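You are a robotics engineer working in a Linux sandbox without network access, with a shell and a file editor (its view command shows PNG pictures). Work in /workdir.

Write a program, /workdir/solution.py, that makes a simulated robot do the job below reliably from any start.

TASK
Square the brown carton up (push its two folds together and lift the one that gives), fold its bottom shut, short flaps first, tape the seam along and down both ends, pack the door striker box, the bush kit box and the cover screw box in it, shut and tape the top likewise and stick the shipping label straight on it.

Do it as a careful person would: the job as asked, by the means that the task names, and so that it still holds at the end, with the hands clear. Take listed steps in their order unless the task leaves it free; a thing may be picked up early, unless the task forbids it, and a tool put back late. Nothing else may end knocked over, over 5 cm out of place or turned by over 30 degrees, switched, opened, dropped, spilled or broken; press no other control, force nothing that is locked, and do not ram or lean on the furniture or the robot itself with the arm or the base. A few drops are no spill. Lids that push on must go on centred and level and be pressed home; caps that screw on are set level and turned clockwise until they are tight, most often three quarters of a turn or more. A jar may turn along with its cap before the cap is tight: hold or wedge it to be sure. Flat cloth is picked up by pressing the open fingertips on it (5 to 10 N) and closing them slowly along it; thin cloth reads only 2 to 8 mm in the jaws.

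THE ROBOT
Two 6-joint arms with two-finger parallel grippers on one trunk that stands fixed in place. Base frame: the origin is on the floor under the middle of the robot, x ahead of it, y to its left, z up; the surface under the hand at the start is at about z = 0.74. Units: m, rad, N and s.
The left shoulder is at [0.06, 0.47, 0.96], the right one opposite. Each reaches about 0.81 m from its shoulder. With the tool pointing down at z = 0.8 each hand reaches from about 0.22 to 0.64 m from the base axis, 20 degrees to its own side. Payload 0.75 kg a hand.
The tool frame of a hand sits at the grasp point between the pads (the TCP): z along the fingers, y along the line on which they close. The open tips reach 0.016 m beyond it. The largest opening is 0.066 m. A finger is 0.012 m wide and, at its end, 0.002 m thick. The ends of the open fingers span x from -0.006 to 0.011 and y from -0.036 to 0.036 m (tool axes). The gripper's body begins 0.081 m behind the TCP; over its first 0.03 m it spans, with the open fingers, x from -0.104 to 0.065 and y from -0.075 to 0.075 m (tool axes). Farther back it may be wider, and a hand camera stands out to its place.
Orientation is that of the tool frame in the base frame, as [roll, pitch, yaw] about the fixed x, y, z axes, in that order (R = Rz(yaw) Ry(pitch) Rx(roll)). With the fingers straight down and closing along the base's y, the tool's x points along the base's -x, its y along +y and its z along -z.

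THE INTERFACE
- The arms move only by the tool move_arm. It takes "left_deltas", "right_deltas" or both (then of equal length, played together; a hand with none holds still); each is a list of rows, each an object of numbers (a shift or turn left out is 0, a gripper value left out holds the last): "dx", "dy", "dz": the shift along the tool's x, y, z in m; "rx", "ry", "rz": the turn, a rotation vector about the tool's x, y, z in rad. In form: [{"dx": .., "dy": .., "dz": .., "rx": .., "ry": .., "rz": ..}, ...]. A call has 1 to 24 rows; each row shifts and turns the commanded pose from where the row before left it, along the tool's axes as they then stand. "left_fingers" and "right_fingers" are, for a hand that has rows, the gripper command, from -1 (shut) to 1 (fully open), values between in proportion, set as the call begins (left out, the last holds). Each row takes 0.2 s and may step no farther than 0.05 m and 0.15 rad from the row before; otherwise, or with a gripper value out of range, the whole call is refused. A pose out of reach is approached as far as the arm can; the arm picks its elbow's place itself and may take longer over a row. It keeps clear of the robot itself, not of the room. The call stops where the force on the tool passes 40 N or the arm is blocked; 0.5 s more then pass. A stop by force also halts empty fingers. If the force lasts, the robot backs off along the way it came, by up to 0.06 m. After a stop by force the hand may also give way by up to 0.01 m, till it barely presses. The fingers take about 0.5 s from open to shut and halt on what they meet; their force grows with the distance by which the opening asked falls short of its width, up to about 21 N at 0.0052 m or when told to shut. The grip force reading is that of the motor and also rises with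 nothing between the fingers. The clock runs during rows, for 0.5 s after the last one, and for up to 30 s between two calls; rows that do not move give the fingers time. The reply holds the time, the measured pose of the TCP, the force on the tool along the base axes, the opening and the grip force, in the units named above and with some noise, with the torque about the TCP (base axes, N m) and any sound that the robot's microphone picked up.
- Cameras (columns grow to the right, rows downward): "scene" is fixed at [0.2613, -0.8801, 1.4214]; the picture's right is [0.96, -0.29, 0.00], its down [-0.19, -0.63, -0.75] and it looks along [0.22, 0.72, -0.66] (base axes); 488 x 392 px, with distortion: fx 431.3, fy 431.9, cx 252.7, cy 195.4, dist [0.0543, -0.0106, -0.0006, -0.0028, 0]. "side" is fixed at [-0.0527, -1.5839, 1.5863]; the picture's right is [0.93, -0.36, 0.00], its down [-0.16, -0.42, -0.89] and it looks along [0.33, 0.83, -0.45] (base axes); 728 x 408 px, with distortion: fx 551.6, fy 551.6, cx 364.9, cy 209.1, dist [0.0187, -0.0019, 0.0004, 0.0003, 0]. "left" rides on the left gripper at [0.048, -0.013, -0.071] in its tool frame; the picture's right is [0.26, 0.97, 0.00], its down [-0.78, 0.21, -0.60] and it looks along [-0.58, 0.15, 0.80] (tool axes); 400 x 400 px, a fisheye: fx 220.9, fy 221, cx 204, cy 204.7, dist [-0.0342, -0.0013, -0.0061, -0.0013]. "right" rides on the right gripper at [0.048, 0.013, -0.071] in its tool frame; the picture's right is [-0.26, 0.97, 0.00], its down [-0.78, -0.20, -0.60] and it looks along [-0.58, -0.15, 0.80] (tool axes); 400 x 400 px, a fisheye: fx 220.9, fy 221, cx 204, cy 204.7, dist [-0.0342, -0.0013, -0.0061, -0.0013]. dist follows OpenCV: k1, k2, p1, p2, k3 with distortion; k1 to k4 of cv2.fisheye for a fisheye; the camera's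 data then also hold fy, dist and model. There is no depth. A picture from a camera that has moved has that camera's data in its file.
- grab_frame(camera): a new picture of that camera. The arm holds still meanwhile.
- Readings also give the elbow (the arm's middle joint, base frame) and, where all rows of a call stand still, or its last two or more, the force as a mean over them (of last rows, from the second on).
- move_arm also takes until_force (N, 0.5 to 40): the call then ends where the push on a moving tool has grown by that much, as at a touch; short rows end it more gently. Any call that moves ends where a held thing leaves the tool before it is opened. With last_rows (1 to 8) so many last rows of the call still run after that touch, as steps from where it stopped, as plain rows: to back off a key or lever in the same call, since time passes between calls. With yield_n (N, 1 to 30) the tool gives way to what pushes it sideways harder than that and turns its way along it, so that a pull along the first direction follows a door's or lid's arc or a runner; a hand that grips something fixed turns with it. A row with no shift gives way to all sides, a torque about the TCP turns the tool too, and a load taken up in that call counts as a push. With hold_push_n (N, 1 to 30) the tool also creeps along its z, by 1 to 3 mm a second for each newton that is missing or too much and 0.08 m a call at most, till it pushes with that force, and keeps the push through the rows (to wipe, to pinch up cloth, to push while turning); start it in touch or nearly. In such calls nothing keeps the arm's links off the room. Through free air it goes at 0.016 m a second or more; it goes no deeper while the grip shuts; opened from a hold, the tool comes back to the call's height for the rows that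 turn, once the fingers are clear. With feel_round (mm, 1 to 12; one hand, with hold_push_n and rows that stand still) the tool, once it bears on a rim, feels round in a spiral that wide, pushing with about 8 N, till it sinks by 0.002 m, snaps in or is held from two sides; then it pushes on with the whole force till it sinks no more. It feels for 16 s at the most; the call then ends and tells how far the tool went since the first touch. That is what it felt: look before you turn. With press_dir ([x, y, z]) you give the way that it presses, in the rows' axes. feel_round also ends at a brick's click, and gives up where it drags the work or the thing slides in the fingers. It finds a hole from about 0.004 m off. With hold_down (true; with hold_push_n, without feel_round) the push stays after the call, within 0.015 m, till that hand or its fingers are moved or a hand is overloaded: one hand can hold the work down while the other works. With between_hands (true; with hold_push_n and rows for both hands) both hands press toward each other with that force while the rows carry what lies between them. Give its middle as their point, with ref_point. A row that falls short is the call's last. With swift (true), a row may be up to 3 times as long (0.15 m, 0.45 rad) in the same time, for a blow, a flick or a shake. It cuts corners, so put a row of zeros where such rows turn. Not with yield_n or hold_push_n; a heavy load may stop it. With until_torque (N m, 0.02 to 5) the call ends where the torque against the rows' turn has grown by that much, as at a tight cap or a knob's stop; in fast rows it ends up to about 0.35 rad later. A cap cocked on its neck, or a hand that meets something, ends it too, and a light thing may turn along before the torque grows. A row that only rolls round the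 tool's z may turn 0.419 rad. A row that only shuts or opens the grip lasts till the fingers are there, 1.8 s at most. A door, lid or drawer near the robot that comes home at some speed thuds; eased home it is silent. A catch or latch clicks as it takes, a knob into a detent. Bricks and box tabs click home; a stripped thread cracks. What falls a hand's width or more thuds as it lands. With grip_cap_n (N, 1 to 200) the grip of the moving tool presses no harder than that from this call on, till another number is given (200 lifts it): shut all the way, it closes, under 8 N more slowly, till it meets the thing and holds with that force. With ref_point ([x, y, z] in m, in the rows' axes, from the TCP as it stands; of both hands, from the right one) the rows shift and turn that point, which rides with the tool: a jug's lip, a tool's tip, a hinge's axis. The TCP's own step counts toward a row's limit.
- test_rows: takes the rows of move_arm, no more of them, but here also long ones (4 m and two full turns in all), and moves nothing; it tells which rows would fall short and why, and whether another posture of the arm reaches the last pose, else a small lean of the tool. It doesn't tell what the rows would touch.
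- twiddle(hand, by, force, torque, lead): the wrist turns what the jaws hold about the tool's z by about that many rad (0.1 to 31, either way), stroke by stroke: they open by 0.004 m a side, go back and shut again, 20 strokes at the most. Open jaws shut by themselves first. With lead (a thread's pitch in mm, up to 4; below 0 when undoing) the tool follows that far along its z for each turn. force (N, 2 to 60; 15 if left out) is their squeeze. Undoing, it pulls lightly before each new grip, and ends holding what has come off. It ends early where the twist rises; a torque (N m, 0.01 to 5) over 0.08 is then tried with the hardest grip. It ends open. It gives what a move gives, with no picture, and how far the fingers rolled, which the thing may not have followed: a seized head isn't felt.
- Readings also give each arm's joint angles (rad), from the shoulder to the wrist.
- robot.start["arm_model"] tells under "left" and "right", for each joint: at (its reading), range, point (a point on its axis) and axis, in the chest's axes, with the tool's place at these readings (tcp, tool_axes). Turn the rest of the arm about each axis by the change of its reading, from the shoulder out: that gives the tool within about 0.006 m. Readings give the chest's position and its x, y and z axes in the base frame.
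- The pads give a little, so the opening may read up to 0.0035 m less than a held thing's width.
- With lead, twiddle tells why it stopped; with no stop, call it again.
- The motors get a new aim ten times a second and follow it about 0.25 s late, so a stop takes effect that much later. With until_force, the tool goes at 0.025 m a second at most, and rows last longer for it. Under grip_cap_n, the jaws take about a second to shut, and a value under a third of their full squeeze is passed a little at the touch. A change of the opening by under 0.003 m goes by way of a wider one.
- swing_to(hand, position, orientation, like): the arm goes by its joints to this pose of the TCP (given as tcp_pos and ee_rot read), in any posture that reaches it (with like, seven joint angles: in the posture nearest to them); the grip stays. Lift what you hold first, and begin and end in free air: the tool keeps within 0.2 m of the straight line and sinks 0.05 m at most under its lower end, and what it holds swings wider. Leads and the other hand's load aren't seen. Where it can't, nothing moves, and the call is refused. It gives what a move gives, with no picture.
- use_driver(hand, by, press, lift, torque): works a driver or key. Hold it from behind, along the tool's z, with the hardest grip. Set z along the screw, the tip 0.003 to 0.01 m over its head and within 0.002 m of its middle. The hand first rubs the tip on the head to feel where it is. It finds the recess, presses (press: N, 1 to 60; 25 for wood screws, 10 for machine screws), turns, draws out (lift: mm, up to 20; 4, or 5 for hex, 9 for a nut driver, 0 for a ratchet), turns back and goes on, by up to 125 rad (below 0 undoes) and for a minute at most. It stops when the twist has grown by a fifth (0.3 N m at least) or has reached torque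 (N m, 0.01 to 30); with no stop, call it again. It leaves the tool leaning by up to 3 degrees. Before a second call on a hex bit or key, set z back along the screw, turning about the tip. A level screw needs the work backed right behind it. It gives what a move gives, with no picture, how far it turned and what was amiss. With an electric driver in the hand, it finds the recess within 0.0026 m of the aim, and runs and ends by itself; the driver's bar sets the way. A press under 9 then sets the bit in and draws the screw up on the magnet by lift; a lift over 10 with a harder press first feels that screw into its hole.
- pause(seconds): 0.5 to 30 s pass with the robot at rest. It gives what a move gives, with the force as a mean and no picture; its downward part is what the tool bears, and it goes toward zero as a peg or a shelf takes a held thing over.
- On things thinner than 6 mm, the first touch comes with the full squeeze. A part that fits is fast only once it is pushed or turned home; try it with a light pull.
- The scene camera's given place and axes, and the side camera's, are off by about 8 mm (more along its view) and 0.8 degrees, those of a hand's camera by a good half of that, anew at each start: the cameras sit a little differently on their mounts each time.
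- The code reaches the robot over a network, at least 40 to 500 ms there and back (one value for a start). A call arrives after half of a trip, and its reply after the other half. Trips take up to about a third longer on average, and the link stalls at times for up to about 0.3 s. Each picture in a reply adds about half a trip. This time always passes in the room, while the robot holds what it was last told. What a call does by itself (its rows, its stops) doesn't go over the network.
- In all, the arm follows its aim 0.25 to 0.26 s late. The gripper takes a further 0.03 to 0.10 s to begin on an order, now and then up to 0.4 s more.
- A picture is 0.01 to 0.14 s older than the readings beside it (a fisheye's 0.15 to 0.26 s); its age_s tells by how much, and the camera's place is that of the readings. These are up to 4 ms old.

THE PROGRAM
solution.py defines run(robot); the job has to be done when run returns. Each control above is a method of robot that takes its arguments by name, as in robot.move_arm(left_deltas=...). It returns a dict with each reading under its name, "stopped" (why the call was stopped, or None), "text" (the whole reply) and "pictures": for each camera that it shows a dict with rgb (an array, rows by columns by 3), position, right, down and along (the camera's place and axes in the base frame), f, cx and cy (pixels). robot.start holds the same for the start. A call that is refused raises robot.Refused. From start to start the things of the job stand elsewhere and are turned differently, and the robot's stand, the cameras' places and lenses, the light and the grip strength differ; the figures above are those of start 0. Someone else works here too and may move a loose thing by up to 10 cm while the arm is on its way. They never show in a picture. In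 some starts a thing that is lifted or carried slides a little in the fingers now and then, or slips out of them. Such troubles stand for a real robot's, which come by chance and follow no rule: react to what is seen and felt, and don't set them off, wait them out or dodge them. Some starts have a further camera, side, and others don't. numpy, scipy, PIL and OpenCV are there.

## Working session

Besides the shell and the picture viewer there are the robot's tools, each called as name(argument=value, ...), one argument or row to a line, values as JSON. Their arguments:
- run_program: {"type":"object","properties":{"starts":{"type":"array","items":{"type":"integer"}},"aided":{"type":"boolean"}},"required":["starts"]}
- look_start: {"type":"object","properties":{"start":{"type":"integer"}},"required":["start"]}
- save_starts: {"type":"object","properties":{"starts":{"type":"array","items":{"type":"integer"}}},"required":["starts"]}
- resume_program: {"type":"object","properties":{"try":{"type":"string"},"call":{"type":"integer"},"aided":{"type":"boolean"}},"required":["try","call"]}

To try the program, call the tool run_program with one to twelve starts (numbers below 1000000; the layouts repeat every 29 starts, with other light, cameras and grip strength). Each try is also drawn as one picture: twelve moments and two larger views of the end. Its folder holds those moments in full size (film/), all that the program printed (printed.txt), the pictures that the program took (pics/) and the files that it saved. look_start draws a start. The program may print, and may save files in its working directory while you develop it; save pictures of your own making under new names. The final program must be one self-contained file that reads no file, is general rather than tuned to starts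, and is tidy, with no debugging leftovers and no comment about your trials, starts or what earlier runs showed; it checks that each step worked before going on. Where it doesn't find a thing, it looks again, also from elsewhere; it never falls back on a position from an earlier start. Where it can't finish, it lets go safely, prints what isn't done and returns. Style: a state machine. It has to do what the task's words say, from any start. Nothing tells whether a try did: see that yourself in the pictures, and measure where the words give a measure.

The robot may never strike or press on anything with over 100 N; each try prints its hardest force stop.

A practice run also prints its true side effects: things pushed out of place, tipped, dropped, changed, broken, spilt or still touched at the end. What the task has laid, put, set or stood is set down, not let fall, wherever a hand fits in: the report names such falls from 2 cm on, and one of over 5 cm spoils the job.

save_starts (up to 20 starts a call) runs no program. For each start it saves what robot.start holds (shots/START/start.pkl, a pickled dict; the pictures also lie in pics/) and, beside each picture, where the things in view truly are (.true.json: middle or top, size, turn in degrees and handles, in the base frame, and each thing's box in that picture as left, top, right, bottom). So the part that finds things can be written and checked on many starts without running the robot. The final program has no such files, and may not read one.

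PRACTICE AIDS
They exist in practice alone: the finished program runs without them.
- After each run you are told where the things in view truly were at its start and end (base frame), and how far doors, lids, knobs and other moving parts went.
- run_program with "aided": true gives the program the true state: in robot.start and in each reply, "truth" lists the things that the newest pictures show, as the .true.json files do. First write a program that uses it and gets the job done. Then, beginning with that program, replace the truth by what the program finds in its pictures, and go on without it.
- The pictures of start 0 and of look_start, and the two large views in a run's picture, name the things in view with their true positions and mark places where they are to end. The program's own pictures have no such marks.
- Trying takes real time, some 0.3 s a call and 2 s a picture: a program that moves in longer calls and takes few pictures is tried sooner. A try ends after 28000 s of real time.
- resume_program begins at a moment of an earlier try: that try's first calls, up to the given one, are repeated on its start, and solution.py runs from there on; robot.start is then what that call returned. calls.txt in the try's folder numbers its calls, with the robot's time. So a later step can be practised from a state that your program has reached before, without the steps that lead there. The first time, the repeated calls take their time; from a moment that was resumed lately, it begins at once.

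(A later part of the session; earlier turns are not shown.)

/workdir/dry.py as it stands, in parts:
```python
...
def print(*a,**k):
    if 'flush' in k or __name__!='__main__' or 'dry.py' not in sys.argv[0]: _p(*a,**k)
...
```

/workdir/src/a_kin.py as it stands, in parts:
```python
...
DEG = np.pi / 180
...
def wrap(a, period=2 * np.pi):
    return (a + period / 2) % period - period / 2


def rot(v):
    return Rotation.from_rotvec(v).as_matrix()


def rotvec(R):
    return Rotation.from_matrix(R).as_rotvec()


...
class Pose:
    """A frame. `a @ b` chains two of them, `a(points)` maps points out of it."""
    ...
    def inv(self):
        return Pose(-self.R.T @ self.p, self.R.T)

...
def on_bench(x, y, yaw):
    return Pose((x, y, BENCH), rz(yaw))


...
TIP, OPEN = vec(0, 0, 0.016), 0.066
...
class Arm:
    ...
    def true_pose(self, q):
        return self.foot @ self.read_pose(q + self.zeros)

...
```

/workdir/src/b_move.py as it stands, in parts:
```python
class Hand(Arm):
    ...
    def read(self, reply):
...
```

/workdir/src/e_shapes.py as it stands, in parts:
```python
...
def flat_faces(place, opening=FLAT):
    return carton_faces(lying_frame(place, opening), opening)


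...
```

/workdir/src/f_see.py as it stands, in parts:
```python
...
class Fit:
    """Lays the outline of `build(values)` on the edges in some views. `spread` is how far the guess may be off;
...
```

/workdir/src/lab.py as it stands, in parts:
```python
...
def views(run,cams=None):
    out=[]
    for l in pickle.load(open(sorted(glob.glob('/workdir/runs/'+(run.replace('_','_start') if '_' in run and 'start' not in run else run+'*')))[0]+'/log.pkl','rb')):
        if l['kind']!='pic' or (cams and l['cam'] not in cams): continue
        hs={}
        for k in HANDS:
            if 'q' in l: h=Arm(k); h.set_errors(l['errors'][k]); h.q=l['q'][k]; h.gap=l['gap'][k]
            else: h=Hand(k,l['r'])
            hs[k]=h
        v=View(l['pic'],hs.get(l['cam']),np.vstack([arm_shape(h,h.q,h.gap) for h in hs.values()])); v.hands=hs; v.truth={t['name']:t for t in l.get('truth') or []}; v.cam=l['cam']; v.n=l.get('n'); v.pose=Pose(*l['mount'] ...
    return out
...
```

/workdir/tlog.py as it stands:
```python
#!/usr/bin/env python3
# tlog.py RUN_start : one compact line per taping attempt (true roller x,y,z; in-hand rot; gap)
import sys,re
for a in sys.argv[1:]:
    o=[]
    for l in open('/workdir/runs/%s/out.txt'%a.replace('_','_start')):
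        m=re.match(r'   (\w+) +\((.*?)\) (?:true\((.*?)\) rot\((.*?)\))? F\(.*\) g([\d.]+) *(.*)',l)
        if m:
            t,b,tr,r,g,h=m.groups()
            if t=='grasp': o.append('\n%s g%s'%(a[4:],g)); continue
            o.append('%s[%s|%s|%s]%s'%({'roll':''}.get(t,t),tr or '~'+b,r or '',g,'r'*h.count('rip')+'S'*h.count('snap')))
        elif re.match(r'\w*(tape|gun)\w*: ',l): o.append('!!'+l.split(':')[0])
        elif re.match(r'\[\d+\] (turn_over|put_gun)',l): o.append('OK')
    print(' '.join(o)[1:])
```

```bash
cd /workdir && sed -n '/^class Fit/,/^def spot_flat/p' src/f_see.py | head -190
```

```text
class Fit:
    """Lays the outline of `build(values)` on the edges in some views. `spread` is how far the guess may be off;
    `shares` tells for each view how much of the outline was met, `doubt` how well each value is known."""

    def __init__(self, views, colour, build, guess, spread, reaches=(24, 12, 6, 3, 3)):
        guess, spread = np.array(guess, float), np.array(spread, float)
        images = [tint(view, colour) for view in views]
        x = np.zeros(len(guess))
        for reach in reaches:
            faces, found = build(guess + x * spread), []
            for view, image in zip(views, images):
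                weights, normals = outline(view, faces)
                pixels = view.project(weights @ np.vstack(faces))
                off, clear = edges(image, pixels, normals, reach) if len(pixels) else (pixels[:, 0], np.zeros(0, bool))
                found.append((weights[clear], normals[clear], ((pixels * normals).sum(1) + off)[clear], len(clear)))

            def misses(x):
                corners = np.vstack(build(guess + x * spread))
                return [(view.project(w @ corners) * n).sum(1) - at for view, (w, n, at, _) in zip(views, found)]

            miss = np.concatenate(misses(x))
            slope = np.stack([np.concatenate(misses(x + d)) - miss for d in np.eye(len(x)) * 1e-3], 1) * 1e3
            weight = np.concatenate([np.full(len(f[2]), 1 if view.hand else 0.2) for view, f in zip(views, found)])
            step = np.zeros(len(x))
            for scale in np.geomspace(reach, max(reach / 8, 0.6), 15):
                trust = slope.T * weight / (1 + ((miss + slope @ step) / scale) ** 2) ** 2 / (3 * scale) ** 2
                knowledge = trust @ slope + np.eye(len(x))
                step = -np.linalg.solve(knowledge, trust @ miss + x)
            x = x + step
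        middle = np.vstack(faces).mean(0)
        slack = [0.8 + (0.0008 if view.hand else 0.003) * view.f[0] / norm(middle - view.pose.p) for view in views]
        met = np.array([(np.abs(m) < s).sum() for m, s in zip(misses(x), slack)])
        self.counts = np.array([f[3] for f in found])
        self.values, self.doubt = guess + x * spread, np.sqrt(np.diag(np.linalg.inv(knowledge))) * spread
        self.shares, self.share = met / np.maximum(self.counts, 1), met.sum() / max(self.counts.sum(), 20)


def flat_values(place):
    return vec(place.p[0], place.p[1], place.yaw)


def fit_place(views, colour, faces_at, place):
    lift = Z * (place.p[2] - BENCH)
    fit = Fit(views, colour, lambda v: faces_at(on_bench(*v[:3]) + lift + Z * v[3]), [*flat_values(place), 0], (0.03, 0.03, 0.3, 0.0006))
    return fit, on_bench(*fit.values[:3]) + lift


def turns(first, last, step):
    return np.arange(first, last, step) * DEG


def best_of(matches, least):
    score, place = max(matches, key=lambda m: m[0], default=(0, None))
    return place if score > least else None


def spot_flat(view):
```

```bash
cd /workdir && sed -n '/^ARM_SPREAD\|^def calibrate/,/^def mounting/p' src/f_see.py | head -80; sed -n '/^def most_telling/,/^$/p' src/f_see.py;  sed -n 28,62p src/g_look.py; grep -h learnt runs/09[5-7]*/out.txt | cut -c1-140; export OMP_NUM_THREADS=1 OPENBLAS_NUM_THREADS=1 && cat > camerr.py <<'E'
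# camerr.py RUN_start : true (fitted on the flat carton) minus believed tip position per hand picture
import sys
exec(open('/workdir/src/lab.py').read())
for v in views(sys.argv[1],HANDS):
    t=v.truth.get('brown carton')
    if not t or v.state not in('survey','make_room','square_up'): continue
    best=None
    place=on_bench(*t['centre'][:2],wrap(t['yaw']*DEG+np.pi/2,np.pi)-np.pi/2)
    at=v.hand.true_pose(v.hand.q)
    def D(x): return at@Pose(TIP)@Pose(x[:3],rot(x[3:]))@Pose(-TIP)@at.inv
    f=Fit([v],'brown',lambda x:[D(x).inv(c) for c in flat_faces(place)],np.zeros(6),[.02]*3+[.05]*3,(24,12,6,3,3,3))
    d=D(f.values)
    print(v.n,v.cam,v.state,'share %.2f'%f.share,f.counts,'tip',(at(TIP)*1e3).round(),'d',((d(at(TIP))-at(TIP))*1e3).round(1),'rot',(rotvec(d.R)/DEG).round(1),'doubt',(f.doubt[:3]*1e3).round(),'q',v.hand.q.round(1))
E
grep -n "^def .*faces" src/e_shapes.py; python3 camerr.py 097_70
```

```text
ARM_SPREAD = vec(10, 10, 10, 40, 40, 40, 6, 6, 4, 8, 8, 4, 4, 4, 8, 8) * 1e-3


def calibrate(views, place, reaches):
    """Fits the errors of the arms that took the views, and the place of the flat carton that they show."""
    hands = list(dict.fromkeys(view.hand for view in views))

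    def build(values):
        for hand, errors in zip(hands, values[3:].reshape(-1, 16)):
            hand.set_errors(errors)
        for view in views:
            view.place()
        return flat_faces(on_bench(*values[:3]))

    fit = Fit(views, 'brown', build, np.r_[flat_values(place), np.zeros(16 * len(hands))],
              np.r_[0.02, 0.02, 0.03, np.tile(ARM_SPREAD, len(hands))], reaches)
    return fit, on_bench(*fit.values[:3])


def mounting(view, place):
def most_telling(arm, postures, count):
    """The postures whose pictures pin down an arm's errors best."""
    probes = [Arm(arm.side) for _ in ARM_SPREAD]
    for probe, errors in zip(probes, np.diag(ARM_SPREAD)):
        probe.set_errors(errors)
    plain, gains = Arm(arm.side), []
    for q in postures:
        moves = [(plain.true_pose(q) @ plain.lens).inv @ probe.true_pose(q) @ probe.lens for probe in probes]
        slope = np.array([np.r_[move.p / 0.001, rotvec(move.R) / 0.003] for move in moves])
        gains.append(slope @ slope.T)
    gains, known, chosen = np.array(gains), np.eye(16), []
    for _ in range(count):
        best = np.linalg.slogdet(known + gains)[1].argmax()
        known = known + gains[best]
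        gains[best] = 0
        chosen.append(postures[best])
    return chosen
    def picture(self, camera):
        if camera in HANDS:
            self.wait(0.5)
        robot_shape = np.vstack([self.shape(hand, hand.q) for hand in self.hands.values()])
        view = View(self.robot.grab_frame(camera=camera)['pictures'][camera], self.hands.get(camera), robot_shape)
        view.pose = self.mounts.get(camera, view.pose)
        return view

    def viewpoints(self, hand, target, distance, slope, but=()):
        """Postures from which a hand's camera sees a point, the handiest first."""
        home, options = hand.heading(target), []
        free_sight = axes(vec(-0.22, -0.06 * hand.sign, 0.97), x=X).T
        for side, rise, roll, far in product((0, -30, 30, -60, 60), (0, -15, 15, -30, 30), (0, -45, 45, -100, 100), (1, 1.3)):
            sight = aim(home + side, slope + rise, roll)
            lens = target - sight[:, 2] * distance * far
            for q in hand.solutions(put(hand.lens.p, lens, sight @ free_sight)) if slope + rise >= 25 else []:
                options.append((abs(side) / 50 + abs(rise) / 12 + 3 * far + 0.5 * np.abs(q - hand.goal).sum(), q, lens))
        for _, q, lens in sorted(options, key=first):
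            others = self.shape(self.other(hand)) if self.other(hand).busy else None
            if abs(q[4]) > 0.35 and self.clearance(hand, q, others) > self.margin + 0.01 \
                    and self.room.distance(rod(lens, target, 0, 12)[:-2], ('bench', 'unseen', *but)) > 0.005:
                yield q

    def look(self, hand, target, distance, slope, but=()):
        q = next(self.viewpoints(hand, target, distance, slope, but), None)
        if q is not None:
            self.travel({hand: q})
        return self.picture(hand.side)

    def nearest_hand(self, point):
        return min(self.hands.values(), key=lambda hand: norm(point - hand.shoulder) + hand.busy)

    def stand_back(self):
        self.travel({hand: q for hand, q in self.rest.items() if not hand.busy})

  learnt (-1,-1)-0.2 (2,2,-2,-7,16,-20,2,0,-2,-1,-1,8,-2,-1,0,-1) (7,0,-6,-27,12,-33,-2,1,-2,-1,0,4,4,-5,-7,0)
  learnt (-1,2)0.3 (7,0,-4,-24,-4,-16,-4,2,-2,-1,4,-5,1,-3,0,-6) (-5,7,-6,29,26,-23,4,-1,-2,3,-3,-3,1,7,-10,-3)
  learnt (0,2)0.4 (9,4,-4,-30,-12,-28,-4,-1,-3,1,-3,-1,-1,1,1,-2) (-1,5,3,0,19,-20,4,1,1,0,-5,2,6,-11,-6,-10)
  learnt (-8,8)-0.1 (9,4,0,-74,50,-68,-3,-1,-3,-4,9,-4,-2,4,3,-5) (1,5,5,35,35,20,3,1,1,2,-4,6,-2,-5,-3,0)
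  learnt (-2,-7)-1.2 (-15,0,11,76,-2,5,6,1,1,-3,-6,5,0,-3,2,-8) (-2,2,-3,-20,1,-47,-6,-2,-2,-2,-3,-3,1,1,0,-7)
  learnt (-5,-1)0.1 (0,2,-2,6,27,19,1,2,-2,-2,0,7,1,-6,-6,-4) (3,-5,-2,-10,25,-56,-1,-1,-2,0,5,4,4,-7,-7,-4)
  learnt (-2,-5)-0.2 (-6,1,1,36,26,-1,6,0,0,-6,4,1,-2,0,5,5) (8,9,7,-61,-14,19,-5,1,1,0,-10,2,0,-5,-1,-1)
  learnt None (-5,3,2,37,5,-34,2,2,0,0,-7,-2,0,4,-11,0) (-1,-1,1,6,13,-81,-2,-2,-2,-1,-3,4,-1,-9,-4,-14)
  learnt None (-6,4,3,38,5,-36,2,2,-2,-3,-7,-1,0,4,-11,-2) (-2,0,-1,6,13,-83,-2,-2,-1,4,1,4,-1,-8,-2,-14)
  learnt None (-6,4,4,38,5,-39,2,2,-2,-3,-8,-1,1,3,-10,-2) (-2,-4,1,6,13,-78,-2,-2,-2,2,0,3,-1,-8,-1,-13)
  learnt None (-5,4,3,37,5,-35,2,3,-3,-4,-8,-2,-1,3,-12,-2) (-1,-3,0,6,13,-81,-2,-3,-1,2,1,3,-1,-7,-2,-13)
  learnt (6,-5)-0.4 (4,7,-8,22,-63,-5,-1,1,0,-2,-2,1,1,4,-1,-7) (0,-1,-5,-20,-3,-41,1,-1,-2,0,2,2,0,0,-10,-3)
  learnt (0,-10)-0.9 (-3,2,-9,55,-15,-49,4,1,-1,-4,3,-1,1,-2,-1,-2) (9,0,-2,-73,7,1,-4,0,-2,-2,-1,-1,1,-9,-9,-5)
  learnt (0,-10)-0.7 (-4,2,-8,56,-16,-46,4,0,-1,-4,3,-1,1,-2,-1,-2) (7,-1,-2,-74,7,-1,-4,0,-2,-2,-1,0,1,-8,-8,-5)
  learnt (0,-10)-0.8 (-3,1,-8,56,-16,-47,4,1,-2,-4,2,-1,1,-2,-1,-2) (8,1,-2,-74,7,0,-4,0,-2,-2,-1,0,2,-9,-8,-5)
  learnt (0,-10)-0.8 (-3,1,-8,55,-16,-47,4,1,-1,-4,4,-1,1,-2,-2,-2) (7,0,-3,-74,7,-1,-4,0,-2,-1,0,0,1,-9,-9,-6)
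  learnt (4,-2)-0.2 (-14,1,7,46,-9,26,5,2,-1,-4,-5,5,1,-3,-4,-5) (-1,0,-7,-7,-28,12,-5,-2,-3,1,2,3,2,-3,-2,-10)
  learnt (-2,-2)-0.7 (-2,8,1,12,3,-13,0,0,-1,-3,-5,1,-3,1,-4,-5) (-2,5,0,-22,22,52,0,1,-1,4,-5,5,0,-6,-9,1)
  learnt (-6,1)-0.2 (7,3,-4,-37,45,51,1,-1,-2,-1,3,2,4,4,-5,-6) (9,-2,4,-27,23,-28,-1,2,0,-1,2,0,-3,2,4,2)
  learnt (-1,6)0.7 (4,-1,5,-40,12,-36,-3,1,-1,-1,0,1,2,0,-5,-5) (-3,3,-1,51,-1,39,3,-1,0,4,-2,2,-1,0,-2,-2)
  learnt (6,5)0.1 (-5,2,3,-12,8,13,4,0,0,0,-2,-2,4,-2,-1,-6) (4,4,-5,9,-47,-13,-3,0,-2,1,-2,1,3,-7,0,-4)
  learnt (-3,1)0.1 (-10,-2,-6,39,26,38,2,3,-2,-5,6,-6,1,4,-3,-2) (-7,1,-8,34,17,15,-2,-2,-2,3,2,-1,3,2,7,-1)
  learnt (-1,2)0.3 (6,1,-6,-24,-4,-15,-4,2,-1,0,3,-5,1,-3,0,-5) (-6,8,-6,29,26,-25,4,-1,-2,4,-3,-4,1,7,-9,-2)
  learnt (-7,9)0.1 (7,5,-2,-74,50,-66,-3,-1,-3,-3,9,-4,-2,3,4,-5) (-1,5,4,34,34,14,3,1,1,4,-3,6,-2,-4,-3,0)
  learnt (-5,-1)0.0 (0,2,-3,6,27,20,1,2,-1,-2,-1,7,0,-6,-7,-5) (3,-4,-2,-10,25,-54,-1,-1,-2,0,4,4,4,-7,-6,-4)
  learnt None (-5,4,2,38,5,-34,2,2,0,-1,-7,-2,0,4,-11,0) (0,-3,1,7,13,-79,-2,-2,-2,-1,-1,4,-1,-8,-2,-14)
  learnt None (3,8,-8,21,-62,-5,-2,1,0,-3,-2,2,1,5,0,-7) (-1,-2,-4,-20,-3,-45,2,-1,-3,-1,2,1,0,0,-10,-2)
  learnt (0,-9)-0.8 (-3,2,-9,55,-16,-49,4,1,-1,-5,4,-1,1,-2,-2,-2) (9,0,-2,-73,7,2,-4,0,-2,-3,-1,-1,1,-8,-8,-5)
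  learnt (1,-1)-0.6 (13,0,0,-47,-14,49,-3,-2,-2,-2,3,5,-1,-2,0,-1) (5,9,4,-37,10,6,3,3,1,1,-8,-4,1,6,-3,3)
  learnt (-4,0)0.1 (-7,3,5,32,-4,13,-1,3,-1,-1,-7,-1,0,2,2,-6) (-11,5,3,44,20,16,1,-3,-1,5,-7,2,-2,-1,-8,-2)
34:def carton_faces(frame, opening, upper=(0, 0, 0, 0), lower=(0, 0, 0, 0)):
56:def flat_faces(place, opening=FLAT):
60:def label_faces(place):
64:def drooping_label_faces(label, droop):
70:def leaflet_faces(place):
74:def gun_faces(gun):
87:def lying_gun_faces(place):Traceback (most recent call last):
  File "/workdir/camerr.py", line 6, in <module>
    if not t or v.state not in('survey','make_room','square_up'): continue
                ^^^^^^^
AttributeError: 'View' object has no attribute 'state'
```

```bash
cd /workdir && export OMP_NUM_THREADS=1 OPENBLAS_NUM_THREADS=1 && sed -i "s/v.cam=l\['cam'\];/v.cam=l['cam']; v.state=l.get('state');/" src/lab.py && python3 camerr.py 097_70 | grep -v "share 0.[0-6]" | grep left
```

```text
7 left survey share 0.89 [127] tip [492. -40. 912.] d [ -1.9  -3.3 -20.4] rot [ 4.1 -2.3 -4.4] doubt [3. 3. 1.] q [ 0.6  1.1  0.5  0.8  1.3 -0.4]
18 left survey share 0.95 [129] tip [491. -37. 907.] d [ 18.9 -14.8 -15.1] rot [ 1.5 -5.1 -0.7] doubt [3. 3. 1.] q [ 0.6  1.1  0.5 -2.3 -1.3  2.7]
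21 left survey share 0.87 [115] tip [434. -79. 944.] d [ 22.9 -13.  -10.8] rot [ 1.6 -3.9 -3.4] doubt [7. 2. 3.] q [ 0.9  0.7  1.  -2.8 -0.8  0.7]
28 left survey share 0.73 [151] tip [ 276. -156.  916.] d [  5.2 -28.   12.5] rot [-0.6 -2.9 -3.7] doubt [8. 5. 8.] q [ 1.4  0.9  0.7  2.4 -1.2 -2.8]
69 left survey share 0.99 [68] tip [565.  64. 916.] d [ 8.1 -1.7  3.9] rot [-0.2 -0.3 -0.2] doubt [ 7.  3. 18.] q [0.6 0.9 0.7 0.3 1.2 0.6]
75 left survey share 1.00 [37] tip [532. 190. 909.] d [ 8.5 -0.1  3.7] rot [ 0.1 -0.4 -0.2] doubt [10. 14. 19.] q [0.4 0.5 1.4 0.4 0.9 0.5]
78 left survey share 0.95 [19] tip [352. 188. 866.] d [3.1 2.  1. ] rot [ 0.1 -0.3  0.3] doubt [17. 14. 16.] q [ 0.7  0.1  2.   0.2  0.6 -0.1]
99 left make_room share 0.88 [100] tip [468.  55. 827.] d [8.3 1.3 1.2] rot [-0.1 -0.3 -0.3] doubt [2. 3. 3.] q [ 0.6  0.7  1.5 -2.1 -0.8  1.5]
102 left make_room share 0.95 [101] tip [450.  49. 862.] d [ 4.9 -3.2 -1.3] rot [-0.1 -0.5  0.5] doubt [3. 3. 3.] q [ 0.8  0.6  1.3 -3.  -1.   1.8]
106 left make_room share 0.90 [99] tip [472.  56. 828.] d [8.8 0.9 1.2] rot [-0.2 -0.2 -0.2] doubt [2. 3. 3.] q [ 0.6  0.7  1.5 -2.1 -0.8  1.5]
169 left square_up share 0.95 [76] tip [440. -88. 804.] d [ 5.  -7.2 -0.9] rot [-0.2 -0.5 -0. ] doubt [6. 2. 7.] q [ 0.8  1.   0.8 -2.5 -0.9  0.6]
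188 left square_up share 0.89 [45] tip [ 417. -122.  745.] d [ 1.8 -7.7 -1.2] rot [-0.2 -0.6  0.1] doubt [12.  5.  7.] q [ 0.9  1.2  0.8 -2.4 -0.8  0.5]
340 left make_room share 1.00 [118] tip [ 304. -115.  967.] d [ 6.9 -7.6 -1.5] rot [ 0.1  0.1 -0.2] doubt [3. 5. 1.] q [ 1.3  0.7  0.9 -0.3  1.1 -1.4]
354 left make_room share 1.00 [121] tip [ 303. -113.  971.] d [ 6.6 -6.2 -1.3] rot [ 0.1  0.2 -0.6] doubt [3. 4. 1.] q [ 1.3  0.7  0.9 -0.3  1.1 -1.4]
```

```bash
cd /workdir && sed -n 1,16p src/h_poses.py; sed -n 29,40p src/h_poses.py; sed -n '/^def box_grip\|^def fetching_grips\|^def packing_grips\|^def aligned/,/^$/p' src/h_poses.py; grep -n "^FEEDER\|^LABEL" src/e_shapes.py; grep -h "miss" runs/09[5-7]*/out.txt | tr -d '\n' | sed 's/  *miss/;/g'
```

```text
# ---------------------------------------------------------------- where the hands go

STATION = on_bench(0.375, -0.09, 30 * DEG)      # where both arms reach all of the seam
STANDING = on_bench(0.375, -0.09, 0)            # where the carton is first stood up
CLEARING = on_bench(0.42, -0.52, 45 * DEG)      # where there is room to turn a fallen gun
OUTER_LONG, MID_WIDE, FLOOR = HALF_LONG + CARD, HALF_WIDE + CARD / 2, 2 * CARD
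SQUARING = ((2, 22), (6, 22), (10, 20), (15, 18), (22, 15), (30, 12), (45, 8), (60, 5), (72, 4))    # degrees, N
GUN_GRIP = Pose((-0.047, -0.018, 0.002), aim(180, 90))
NEAR_LEG = (-0.046, 50), (-0.037, 58), (-0.003, 75)         # the roller's height on an end wall and the gun's tilt: as level
FAR_LEG = (-0.007, -76), (-0.026, -70), (-0.046, -64)       # as there is room for, so that it does not twist in the fingers
ON_WALL, HOLDING = OUTER_LONG + 0.0115, 18      # the roller's place at the ends; the left hand's force meanwhile
FINGERTIPS = np.array([(0.0025 + x * (0.0085 + 0.29 * h), y * (0.002 + 0.46 * h), TIP[2] - h)
                       for h in np.linspace(0, 0.03, 31) for x in np.linspace(-1, 1, 17) for y in (-1, 1)])
LOW_AIMS = ((85, 0), (85, 90), (85, -90), (65, 90), (65, -90), (60, 0), (50, 90), (50, -90), (40, 0))     # dip, roll

def nudging(point, inward, R):
    """Shut fingers, just clear of the bench, against a low edge at `point`; None if they would ride up on it."""
    skin = FINGERTIPS @ R.T
    height, lead = skin[:, 2] - skin[:, 2].min(), skin @ inward
    if lead[height < 0.008].max() - lead[height < 0.001].max() > 0.0065:
        return None
    side = np.cross(Z, inward)
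    where = vec(point[0], point[1], BENCH + 0.0015)
    return Pose(where - inward * lead[height < 0.005].max() - side * (side @ R @ TIP) - Z * skin[:, 2].min(), R)


def box_grip(size, way, dip, shift, skew=0):
    return Pose(R=rz(way * DEG)) @ put(TIP, (shift, 0, size[2] - 0.015), aim(skew, dip))

def aligned(grip):
    """A box turns square to the jaws as they shut on it."""
    return put(TIP, grip(TIP), rz(np.arctan(grip.R[0, 1] / grip.R[1, 1])) @ grip.R)

def packing_grips(size):
    """Grips with which the hand and its cameras fit between the upright flaps."""
    return [box_grip(size, way, 65, max(size[0] / 2 - 0.028, 0.005)) for way in (0, 180)]

def fetching_grips(size):
    end = size[0] / 2 - 0.018
    return [box_grip(size, way, dip, shift, skew) for way in (0, 180) for skew in (0, -15, 15)
            for dip, shift in ((80, 0), (80, -0.018), (80, 0.018), (60, 0), (60, -0.018), (45, -end), (30, -end))]

12:LABEL, LABEL_END, FEEDER, FEEDER_SET = vec(0.1, 0.064, 0), vec(-0.037, 0, 0), vec(0.118, 0.12, 0.075), 0.033
```

```bash
cd /workdir && sed -n 530,735p src/i_job.py
```

```text
        self.note(GUN, on_bench(*flat_values(gun)))
        self.go({self.right: self.right.aim + Z * 0.09}, grips={self.right: OPEN})
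        if not self.measure(GUN, [self.picture(RIGHT)]):
            self.sight(GUN)

    def slide_gun(self, back):
        """Slides the lying gun from its own place to the tipping place, or back. It is drawn clear before it turns."""
        drawn = self.gun_home @ Pose(-X * 0.03)
        way = [self.gun_home, drawn, put(HUB, drawn(HUB), self.tipping_place.R), self.tipping_place][::-1 if back else 1]
        self.go({self.right: [gun @ self.gun_grip for gun in way[1:]]}, 0.08)
        self.leave_gun(way[-1])

    def gun_lies_at(self, gun):
        return self.places[GUN].near(gun - Z * GUN_HEIGHT, 0.025, 12)

    def allow_for_slip(self):
        """Measures with the hand's own camera how the gun sits in the fingers."""
        seen = gun_in_hand(self.picture(RIGHT), GUN_GRIP)
        if seen is None:
            raise Trouble('the tape gun sits askew in the fingers')
        self.gun_grip = seen.inv
        self.bear_gun(True)

    def tip_gun(self, angles):
        """Rolls the gun on the rim of its roll. The rows step over the posture in which the wrist is straight."""
        right = self.right
        with self.level_wrist():
            track = self.tracks({right: [tipped(self.tipping_place, a) @ self.gun_grip for a in angles]}, 0.08)[right]
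        coarse = [right.goal, *map(first, track)]
        fine = np.linspace(coarse[:-1], coarse[1:], 12, axis=1).reshape(-1, 6)
        bends = np.round((fine[:, 4] + right.trim[4]) / 0.14)
        if not self.play({right: [(q,) for q in fine[np.diff(bends, append=np.inf) != 0]]}):
            raise Trouble('the tape gun does not tip')

    def take_gun(self):
        """Slides the gun to where it can be tipped, grips it afresh and rolls it up onto its roll."""
        left, right = self.left, self.right
        if not left.busy:
            hold = side_hold(self.top)
            self.enter({left: [hold + Z * 0.05, hold]}, [CARTON], {left: 0.003})
            self.go({left: [hold, hold.pushing(-HOLDING * Z)]}, 0.06)
        self.sight_carton((88, 90, 88, 90))
        if not (self.gun_home and self.gun_lies_at(self.tipping_place)):
            gun = self.grip_gun()
            self.gun_home, self.tipping_place = self.gun_home or gun, self.choose_tipping_place()
            self.slide_gun(back=False)
        self.grip_gun()
        self.go({right: self.tipping_place @ self.gun_grip}, 0.05)
        self.say('grasp', 0)  # DEV
        self.tip_gun(range(10, 91, 10))
        self.bear_gun(True)
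        self.go({right: [right.aim + Z * 0.03, self.roller(-0.19, -0.025, 56)]}, 0.07)
        self.allow_for_slip()
        self.say('up')  # DEV
        return self.tape_near_end

    def bear_on_end(self, y, stages, force):
        """Presses the roller on an end wall at y through stages of (z, tilt), while the left hand
        holds the carton against it. Returns the y at which the roller bears."""
        hold = self.left.aim.pushing(self.top.R @ vec(0, -np.clip(force, -5, 5), -HOLDING))
        self.go({self.right: [self.roller(y, *stage, vec(0, 1, 0.15) * force) for stage in stages], self.left: [hold] * len(stages)}, 0.035)
        self.say('roll')  # DEV
        return self.roller_at()[1]

    def press_tape(self, y, stage, forces):
        """Presses harder and harder till the tape is heard to take."""
        self.heard = ''
        for force in forces:
            felt = self.bear_on_end(y, [stage], force)
            if 'rip' in self.heard:
                break
        return felt

    def tape_near_end(self):
        """Sticks the tape on at the foot of its leg, then rolls up the wall where that was felt."""
        self.go({self.right: self.roller(-ON_WALL - 0.007, *NEAR_LEG[0])}, 0.05)
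        self.settle(self.right)
        wall = self.press_tape(-ON_WALL, NEAR_LEG[0], range(3, 16, 2))
        if 'rip' not in self.heard:
            raise Trouble('the tape does not take on the carton')
        edge = self.bear_on_end(wall, NEAR_LEG, 7)
        self.bear_on_end(edge - 0.004, NEAR_LEG[-1:], 0)
        self.note(CARTON, self.places[CARTON] @ Pose(Y * np.clip(wall + ON_WALL - 0.002, -0.012, 0.012)))
        return self.tape_seam

    def roll_to(self, y):
        """Rolls along the seam at the height at which the roller was felt to bear."""
        _, start, level = self.roller_at()
        self.heard = ''
        self.go({self.right: [self.roller(along, level, 0, Y - 13 * Z) for along in (start + 0.005, y)]}, 0.035)
        self.say('roll')  # DEV
        if 'rip' not in self.heard or 'snap' in self.heard:
            raise Trouble('the tape does not run on along the seam')

    def tape_seam(self):
        """The roller rounds the edges without pressure. Half-way, the tape holds the flaps and the left hand makes way."""
        left, right, roller = self.left, self.right, self.roller
        self.go({right: [roller(-ON_WALL - 0.006, 0.026, 56), roller(-0.11, 0.028, 0)]}, 0.05)
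        self.allow_for_slip()
        self.go({right: [roller(-0.093, 0.024, 0), roller(-0.093, 0.012, 0, Y - 10 * Z)]}, 0.04)
        self.say('land')  # DEV
        self.roll_to(0)
        if not self.flaps_stuck:
            self.go({left: left.aim.pushing() + Z * 0.02}, 0.05)
            self.go({left: side_hold(self.top) + Z * 0.02}, 0.1, {left: 0.003})
            self.go({left: side_hold(self.top).pushing(-HOLDING * Z)}, 0.05)
            self.flaps_stuck = True
        self.roll_to(0.103)
        return self.tape_far_end

    def tape_far_end(self):
        right, roller, wall, level = self.right, self.roller, ON_WALL, FAR_LEG[0][1]
        self.go({right: [roller(0.103, 0.026, -5), roller(0.108, 0.028, level), roller(wall + 0.006, 0.026, level)]}, 0.06)
        self.allow_for_slip()
        self.go({right: roller(wall + 0.006, *FAR_LEG[0])}, 0.04)
        self.settle(right)
        self.say('round')  # DEV
        for (z, tilt), least in zip(FAR_LEG, (5, 7, 7)):
            wall = self.press_tape(wall, (z, tilt if self.packed else level), range(-least, -15, -3))
        return self.lay_gun_down if 'snap' in self.heard else self.cut_tape

    def cut_tape(self):
        """Tips the blade onto the tape; failing that, draws the tape over it."""
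        for y, tilt, force in ((ON_WALL, -38, 5), (ON_WALL + 0.005, -33, 8), (0.15, -35, 0), (0.18, -35, 0), (0.22, -35, 0)):
            self.bear_on_end(y, [(-0.046, tilt)], -force)
            if 'snap' in self.heard:
                self.bear_on_end(y + 0.012, [(-0.046, tilt)], 0)
                return self.lay_gun_down
        raise Trouble('the tape was not heard to part')

    def lay_gun_down(self):
        right, lying, roller = self.right, self.tipping_place, self.roller
        _, y, z = self.roller_at()
        clear = np.sign(y) * 0.025 * (z < 0)
        away = roller(np.clip(y + clear, -0.2, 0.15), 0.045, np.interp(y, (-ON_WALL, ON_WALL), (56, -15)))
        self.go({right: [right.aim.pushing() + self.top.R @ Y * clear, away, roller(-0.2, 0.045, 56)]}, 0.1)
        with suppress(Trouble):
            self.allow_for_slip()
        self.gun_grip = grip = put(self.gun_grip.inv(HUB), HUB, GUN_GRIP.R)
        self.go({right: [tipped(lying, 90) @ grip + Z * 0.03, tipped(lying, 90) @ grip]}, 0.08)
        self.bear_gun(False)
        self.tip_gun(range(80, -1, -10))
        self.leave_gun(lying)
        return self.check_tape if self.flaps_stuck else self.take_gun

    def right_gun(self):
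        """Finds a gun that has left the fingers and brings it, step by step, to lie as it is gripped."""
        right, (place, rest) = self.right, self.sight_fallen_gun()
        if rest is HUB_UP and any(place.near(good, 0.06, 25) for good in (CLEARING, self.gun_home, self.tipping_place)):
            self.note(GUN, place)
            return self.check_tape if self.flaps_stuck else self.take_gun
        ways = flipping_ways(place) if rest is HUB_DOWN and place.near(CLEARING, 0.06, 25) else clearing_ways(place, rest)
        back, up = Pose(-Z * 0.05), Z * 1.3 * self.room[GUN][0].half[2]
        paths = [[way[0] @ back + up, way[0] @ back, *way] for way in ways]
        with self.supposing({GUN: []}):
            path = next((path for most in (5, 15) for path in paths if self.cost({right: path}, ['bench']) < most), paths[0])
            goals = self.entries({right: path}, ['bench'])
        self.travel(goals)
        self.go({right: path[1:3]}, 0.08)
        self.grip({right: 0})
        self.go({right: path[3:]}, 0.08)
        self.snap()  # DEV
        self.grip({right: OPEN})
        self.go({right: [path[-1] @ back, path[-1] @ back + Z * 0.05]}, 0.04)
        return self.right_gun

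    def check_tape(self):
        self.go({self.left: self.left.aim.pushing() + Z * 0.05}, 0.06)
        self.grip({self.left: OPEN})
        self.sight_carton(SHUT)
        self.enter(self.each(facing_end, self.top))
        views, leg = [*self.views, *map(self.picture, HANDS)], 0.05 if self.setbacks['check_tape'] < 2 else 0.034
        lines = [(-0.1 * Y, 0.1 * Y, Z)] + [(end * OUTER_LONG - Z * 0.013, end * OUTER_LONG - Z * leg, end) for end in (-Y, Y)]
        if not all(taped(views, self.top, *line) for line in lines):
            raise Trouble('the tape has a gap')
        self.flaps_stuck = False
        self.achieve('tape the top' if self.packed else 'tape the bottom')
        return self.put_gun_back if self.packed else self.turn_over

    def put_gun_back(self):
        self.grip_gun()
        self.slide_gun(back=True)
        if not self.gun_lies_at(self.gun_home):
            raise Trouble('the tape gun is not back in its place')
        self.achieve('put the tape gun back')
        return self.make_room_for_label

    # ------------------------------------------------------------ packing

    def turn_over(self):
        """One hand is open and one shut, so that the carton is borne at three points and cannot swing round."""
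        end = self.packing_place
        self.clamp_along(self.each(turning_over, self.places[CARTON], end, self.turning_height(end)), end, 0.003)
        self.middle, self.opening = UPRIGHT, np.pi - self.opening
        return self.pack

    def lies_inside(self, name):
        """Whether the left hand's camera sees the colour of a box on the carton's floor."""
        carton = self.places[CARTON]
        floor = carton(level_grid((-0.07, -0.105), (0.07, 0.105), 0.002, 0.035))
        looks = (self.look(self.left, carton.p, 0.33, slope, [CARTON]) for slope in (88, 75))
        for view in chain([self.picture(LEFT)], looks):
            print('   inside', view.sample(colour_mask(view, BOXES[name][0]), floor).sum())  # DEV
            if view.sample(colour_mask(view, BOXES[name][0]), floor).sum() > 40:
                return True
        return False
```

```bash
cd /workdir && ./tlog.py 097_68 097_92 097_107 | cut -c1-1200; grep -v '^   \(roll\|grasp\)' runs/097_start92/out.txt | sed -n '/take_gun/,$p' | cut -c1-210 | grep -v "^   [a-z]* *(" | head -70
```

```text
68 g21.8 !!take_gun 
68 g21.8 up[-1,-192,-25|0,0,0|21.8] [-2,-130,-42|0,-1,0|21.8] [0,-130,-43|0,0,1|21.8] [0,-130,-44|0,0,1|21.8] [-2,-130,-44|-1,-1,1|21.8]r [-3,-129,-22|-1,-1,7|23.2]rr [-2,-137,-22|-1,0,7|23.3]rr land[-1,-94,13|4,-1,0|21.8] [-2,-3,12|0,-2,0|21.8]rrr [1,102,13|3,-2,0|21.8]rrr round[-4,132,-9|0,-2,0|21.8] [1,123,-22|0,-1,-3|22.2] [1,123,-27|0,-2,-4|22.7] [6,122,-42|0,-1,-9|23.9] [8,122,-51|0,-1,-12|25.0] [5,122,-78|1,0,-16|26.3] [5,123,-79|0,0,-17|26.3] [5,123,-84|1,-1,-19|27.4] [2,123,-106|1,-1,-20|27.8] [1,121,-105|1,-1,-20|27.8] [2,121,-111|1,-1,-22|28.9] [8,153,-74|1,0,-15|25.8] [9,154,-68|1,0,-14|25.7] [-1,186,-65|0,0,-12|25.0] [0,216,-64|1,0,-13|25.0]S [1,229,-65|0,0,-13|25.0]S !!check_tape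 
68 g21.8 up[-2,-199,-30|-1,0,0|21.8] [-1,-130,-46|0,0,0|21.8] [0,-128,-44|0,0,0|21.8] [0,-129,-47|0,0,1|21.8] [0,-129,-50|-1,0,3|22.3]r [-2,-129,-37|-1,0,10|24.2]rr [-2,-133,-36|-1,0,10|24.2]rr land[-6,-93,12|1,-2,0|21.8] [-5,-2,13|0,-2,0|21.8]rrr [-3,104,13|2,-2,0|21.8]rrr round[-4,134,-7|0,-2,0|21.8] [0,123,-25|1,-2,-3|22.2] [0,123,-24|1,-2,-3|22.3] [5,123,-40|1,-1,-9|23.8] [7,122,-49|0,-1,-12|24.6] [2,123,-80|1,-1,-17|26.2] [1,122,-81|1,-1,-17|26.3] [4,122,-87|1,-1,-19|27.4] [3,122,-107|2,-1,-20|27.8]S [1,121,-110|2,-2,-21|28.1]S [3,121,-114|2,-2,-22|28.9]S !!lay_gun_down !!check_tape 
68 g21.8 up[-2,-193,-27|0,1,1|21.8] [2,-129,-47|-1,1,0|21.8] [2,-129,-46|0,1,1|21.8] [2,-130,-45|0,1,1|21.8] [0,-130,-45|0,0,0|21.8] [0,-129,-45|0,1,0|21.8] [-1,-128,-44|0,1,0|21.8] [-4,-130,-44|-1,0,1|21.8] !!tape_near_end !!lay_gun_down
92 g21.6 !!take_gun 
92 g21.6 up[-13,-191,-27|0,0,0|21.6] [6,-128,-44|1,1,0|21.6]r [8,-128,-28|1,1,8|23.6]rr [7,-128,-29|0,1,8|23.6]rr land[-1,-87,16|0,-2,0|21.6] [-4,3,13|2,-2,-1|21.6]rrr [-5,103,13|1,-2,-1|21.6]rrr round[4,128,-8|0,-1,0|21.6] [1,127,-13|0,-1,-1|21.6] [1,125,-11|0,-2,-1|22.0] [-2,130,-15|0,-3,-2|22.0] [-4,130,-18|1,-3,-2|22.0] [-20,129,-36|1,-4,-3|22.0] [-20,128,-35|1,-4,-2|22.0] [-26,129,-36|1,-5,-3|22.4] [-38,127,-55|1,-5,-3|22.4] [-40,126,-55|1,-5,-3|22.4] [-53,124,-54|1,-6,-3|22.4] [-56,189,-52|1,-6,-3|22.4]S [-60,215,-44|1,-5,-3|22.4]S !!check_tape 
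92 g22.0 up[9,-189,-19|3,1,0|22.0] !!tape_near_end !!lay_gun_down !!lay_gun_down !!lay_gun_down !!lay_gun_down
107 g21.6 up[3,-193,-23|0,0,0|21.6] [-2,-129,-45|0,0,0|21.6]r [-1,-128,-8|0,0,1|21.6]rr [-5,-133,-8|0,0,1|21.6]rr land[-2,-96,12|1,-1,0|21.6] [-1,-3,12|1,-1,-1|21.6]rrr [-1,101,12|-1,-1,-1|21.6]rrr round[-1,127,-8|0,-1,0|21.6] [-3,123,-14|1,-1,-1|21.6]r [-1,124,-26|1,-1,-1|21.6]r [-2,124,-46|0,-2,-1|21.6]r [-2,126,-55|0,-1,-3|22.1]rS [-5,142,-49|1,-2,-3|22.1]rS OK 
107 g21.6 !!take_gun 
107 g21.8 up[5,-190,-24|0,0,0|21.8] [-4,-127,-41|0,-1,0|21.8]r [-8,-124,2|-1,-1,1|21.8]rrr [-9,-131,1|-1,-1,1|21.8]rrr land[-8,-96,12|0,-1,0|21.8] [-3,-5,12|0,-1,0|21.8]rrr [-1,97,12|1,-1,0|21.8]rrr round[-8,130,-9|0,-2,0|21.8] [-7,126,-16|0,-2,-1|21.8]r [-8,125,-34|0,-2,-1|21.8]r [-10,127,-57|1,-3,-3|21.8]rrS OK
[13] take_gun #268 t474 r417
  #272 carton True (375,-91) 31.2 op92 (88,90,87,90) | T yaw-59 tilt90 bbf=83.5 fbf=85.4 ftf=1 in[0.38,-0.091,0.911] lbf=89.5 lw=88.6 rbf=89.4 rw=88.6
  #277 measure tape gun True (480,-516) 10 err (-4,0)-0.1
  #284 measure tape gun True (566,-560) 77 err (-3,2)0.2
  #288 measure tape gun True (566,-560) 77 err (-3,2)0.3
  #293 L561 r(484,-551,849)e(53,-31,-24)F(-2,2,1)g0.0 stopped in row 13 (right hand): the held thing left the tool; the commanded pose is now the measured one
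take_gun: the tape gun does not tip
   at Trouble [('take_gun', 579), ('tip_gun', 562)]
  #299 T yaw-59 tilt90 bbf=82 fbf=83.9 ftf=1.2 in[0.379,-0.091,0.911] lbf=89.4 lw=88.7 rbf=89.4
[14] trouble #299
[15] recover #299 t516 r466
[16] right_gun #303 t522 r469
   fallen 0 0.72 [0.85] [ 560. -561.   76.]
   fallen 1 0.55 [0.37] [ 556. -560.   99.]
   fallen 2 0.69 [0.39] [ 556. -560.   86.]
   fallen 3 0.5 [0.4] [ 546. -553.   62.]
   fallen 4 0.66 [0.22] [ 545. -508.  -70.]
   fallen 5 0.67 [0.34] [ 558. -564.   93.]
   fallen 0 0.74 [0.85] [ 560. -561.   76.]
   fallen 1 0.61 [0.38] [ 556. -560.   99.]
   fallen 2 0.72 [0.38] [ 556. -560.   86.]
   fallen 3 0.6 [0.39] [ 547. -552.   62.]
   fallen 4 0.59 [0.37] [ 542. -539.   42.]
   fallen 5 0.68 [0.34] [ 558. -562.   93.]
[17] take_gun #309 t530 r480
  #313 carton True (377,-91) 31.0 op91 (88,90,88,90) | T yaw-59 tilt90 bbf=78.3 fbf=81 ftf=1.2 in[0.379,-0.091,0.911] lbf=89.3 lw=88.6 rbf=89.2 rw=88.6
  #317 measure tape gun True (560,-561) 76 err (-3,2)0.3
   in hand 0.99 [ 3.  -1.5 -2.3 -0.3 -5.8  0.8]
[18] tape_near_end #327 t560 r512
[19] tape_seam #335 t568 r522
   in hand 0.83 [ 4.8 -1.5 -0.7  0.  -2.7  1.3]
  #340 L629 r(441,-202,1123)e(-1,3,1)F(1,0,6)g21.6 heard: snap, rip
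[20] tape_far_end #348 t592 r550
   in hand 0.82 [ 5.1 -1.  -2.  -0.2 -4.3  0.4]
[21] cut_tape #376 t616 r588
  #377 L590 r(263,92,1046)e(17,-5,-5)F(1,7,-7)g22.4 l(414,-28,931)e(8,3,4)F(-2,1,2)g2.0 heard: snap
[22] lay_gun_down #380 t621 r594
   in hand 0.97 [ 5.6 -1.5 -2.  -0.5 -8.2  0.5]
  #390 measure tape gun True (575,-564) 78 err (-3,2)-0.1
[23] check_tape #390 t644 r620
  #399 carton True (459,-128) 62.5 op91 (90,90,90,90) | T yaw-28 tilt90 bbf=89.6 fbf=89.1 in[0.461,-0.128,0.911] lbf=89.7 lw=88.5 rbf=89.7 rw=88.5
check_tape: the work is out of reach
   at Trouble [('check_tape', 700), ('enter', -875), ('entries', -883)]
  #405 T yaw-28 tilt90 bbf=89.6 fbf=89.1 in[0.461,-0.128,0.911] lbf=89.7 lw=88.5 rbf=89.7 rw=88.5
[24] trouble #405
[25] recover #405 t660 r635
[26] take_gun #410 t666 r639
  #417 carton True (459,-127) 62.4 op90 (88,90,88,90) | T yaw-28 tilt90 bbf=89.6 fbf=89.1 in[0.461,-0.128,0.911] lbf=89.7 lw=88.5 rbf=89.7 rw=88.5
  #421 measure tape gun True (575,-564) 78 err (-3,2)-0.3
   in hand 0.95 [ 0.8 -0.6  3.9 -2.4  1.6  0.7]
[27] tape_near_end #432 t700 r675
  #433 L605 r(724,-263,968)e(19,-16,-48)F(-11,-1,-1)g22.0 stopped in row 5 (right hand): the force on the tool passed its limit at 40 N (the readings are from after the stop); the commanded pose is now the meas
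tape_near_end: a move was stopped: stopped in row 5 (right hand): the force on the tool passed its limit at 40 N (the readings are from after the stop); the commanded pose is now the measured one
   at Trouble [('tape_near_end', 605), ('go', -1149)]
  #439 T yaw-28 tilt90 bbf=89.4 fbf=88.8 in[0.461,-0.129,0.911] lbf=89.6 lw=88.5 rbf=89.7 rw=88.5
[28] trouble #439
[29] recover #439 t706 r686
[30] lay_gun_down #439 t706 r686
lay_gun_down: the right hand cannot follow its path at [ 0.793 -0.298  1.041]
   at Trouble [('lay_gun_down', 665), ('go', -1150), ('move', -1154)]
  #445 T yaw-28 tilt90 bbf=89.4 fbf=88.8 in[0.461,-0.129,0.911] lbf=89.6 lw=88.5 rbf=89.7 rw=88.5
[31] trouble #445
[32] recover #445 t709 r693
[33] lay_gun_down #445 t709 r693
lay_gun_down: the right hand cannot follow its path at [ 0.793 -0.298  1.041]
   at Trouble [('lay_gun_down', 665), ('go', -1150), ('move', -1154)]
  #451 T yaw-28 tilt90 bbf=89.4 fbf=88.8 in[0.461,-0.129,0.911] lbf=89.6 lw=88.5 rbf=89.7 rw=88.5
[34] trouble #451
[35] recover #451 t713 r699
[36] lay_gun_down #451 t713 r699
```

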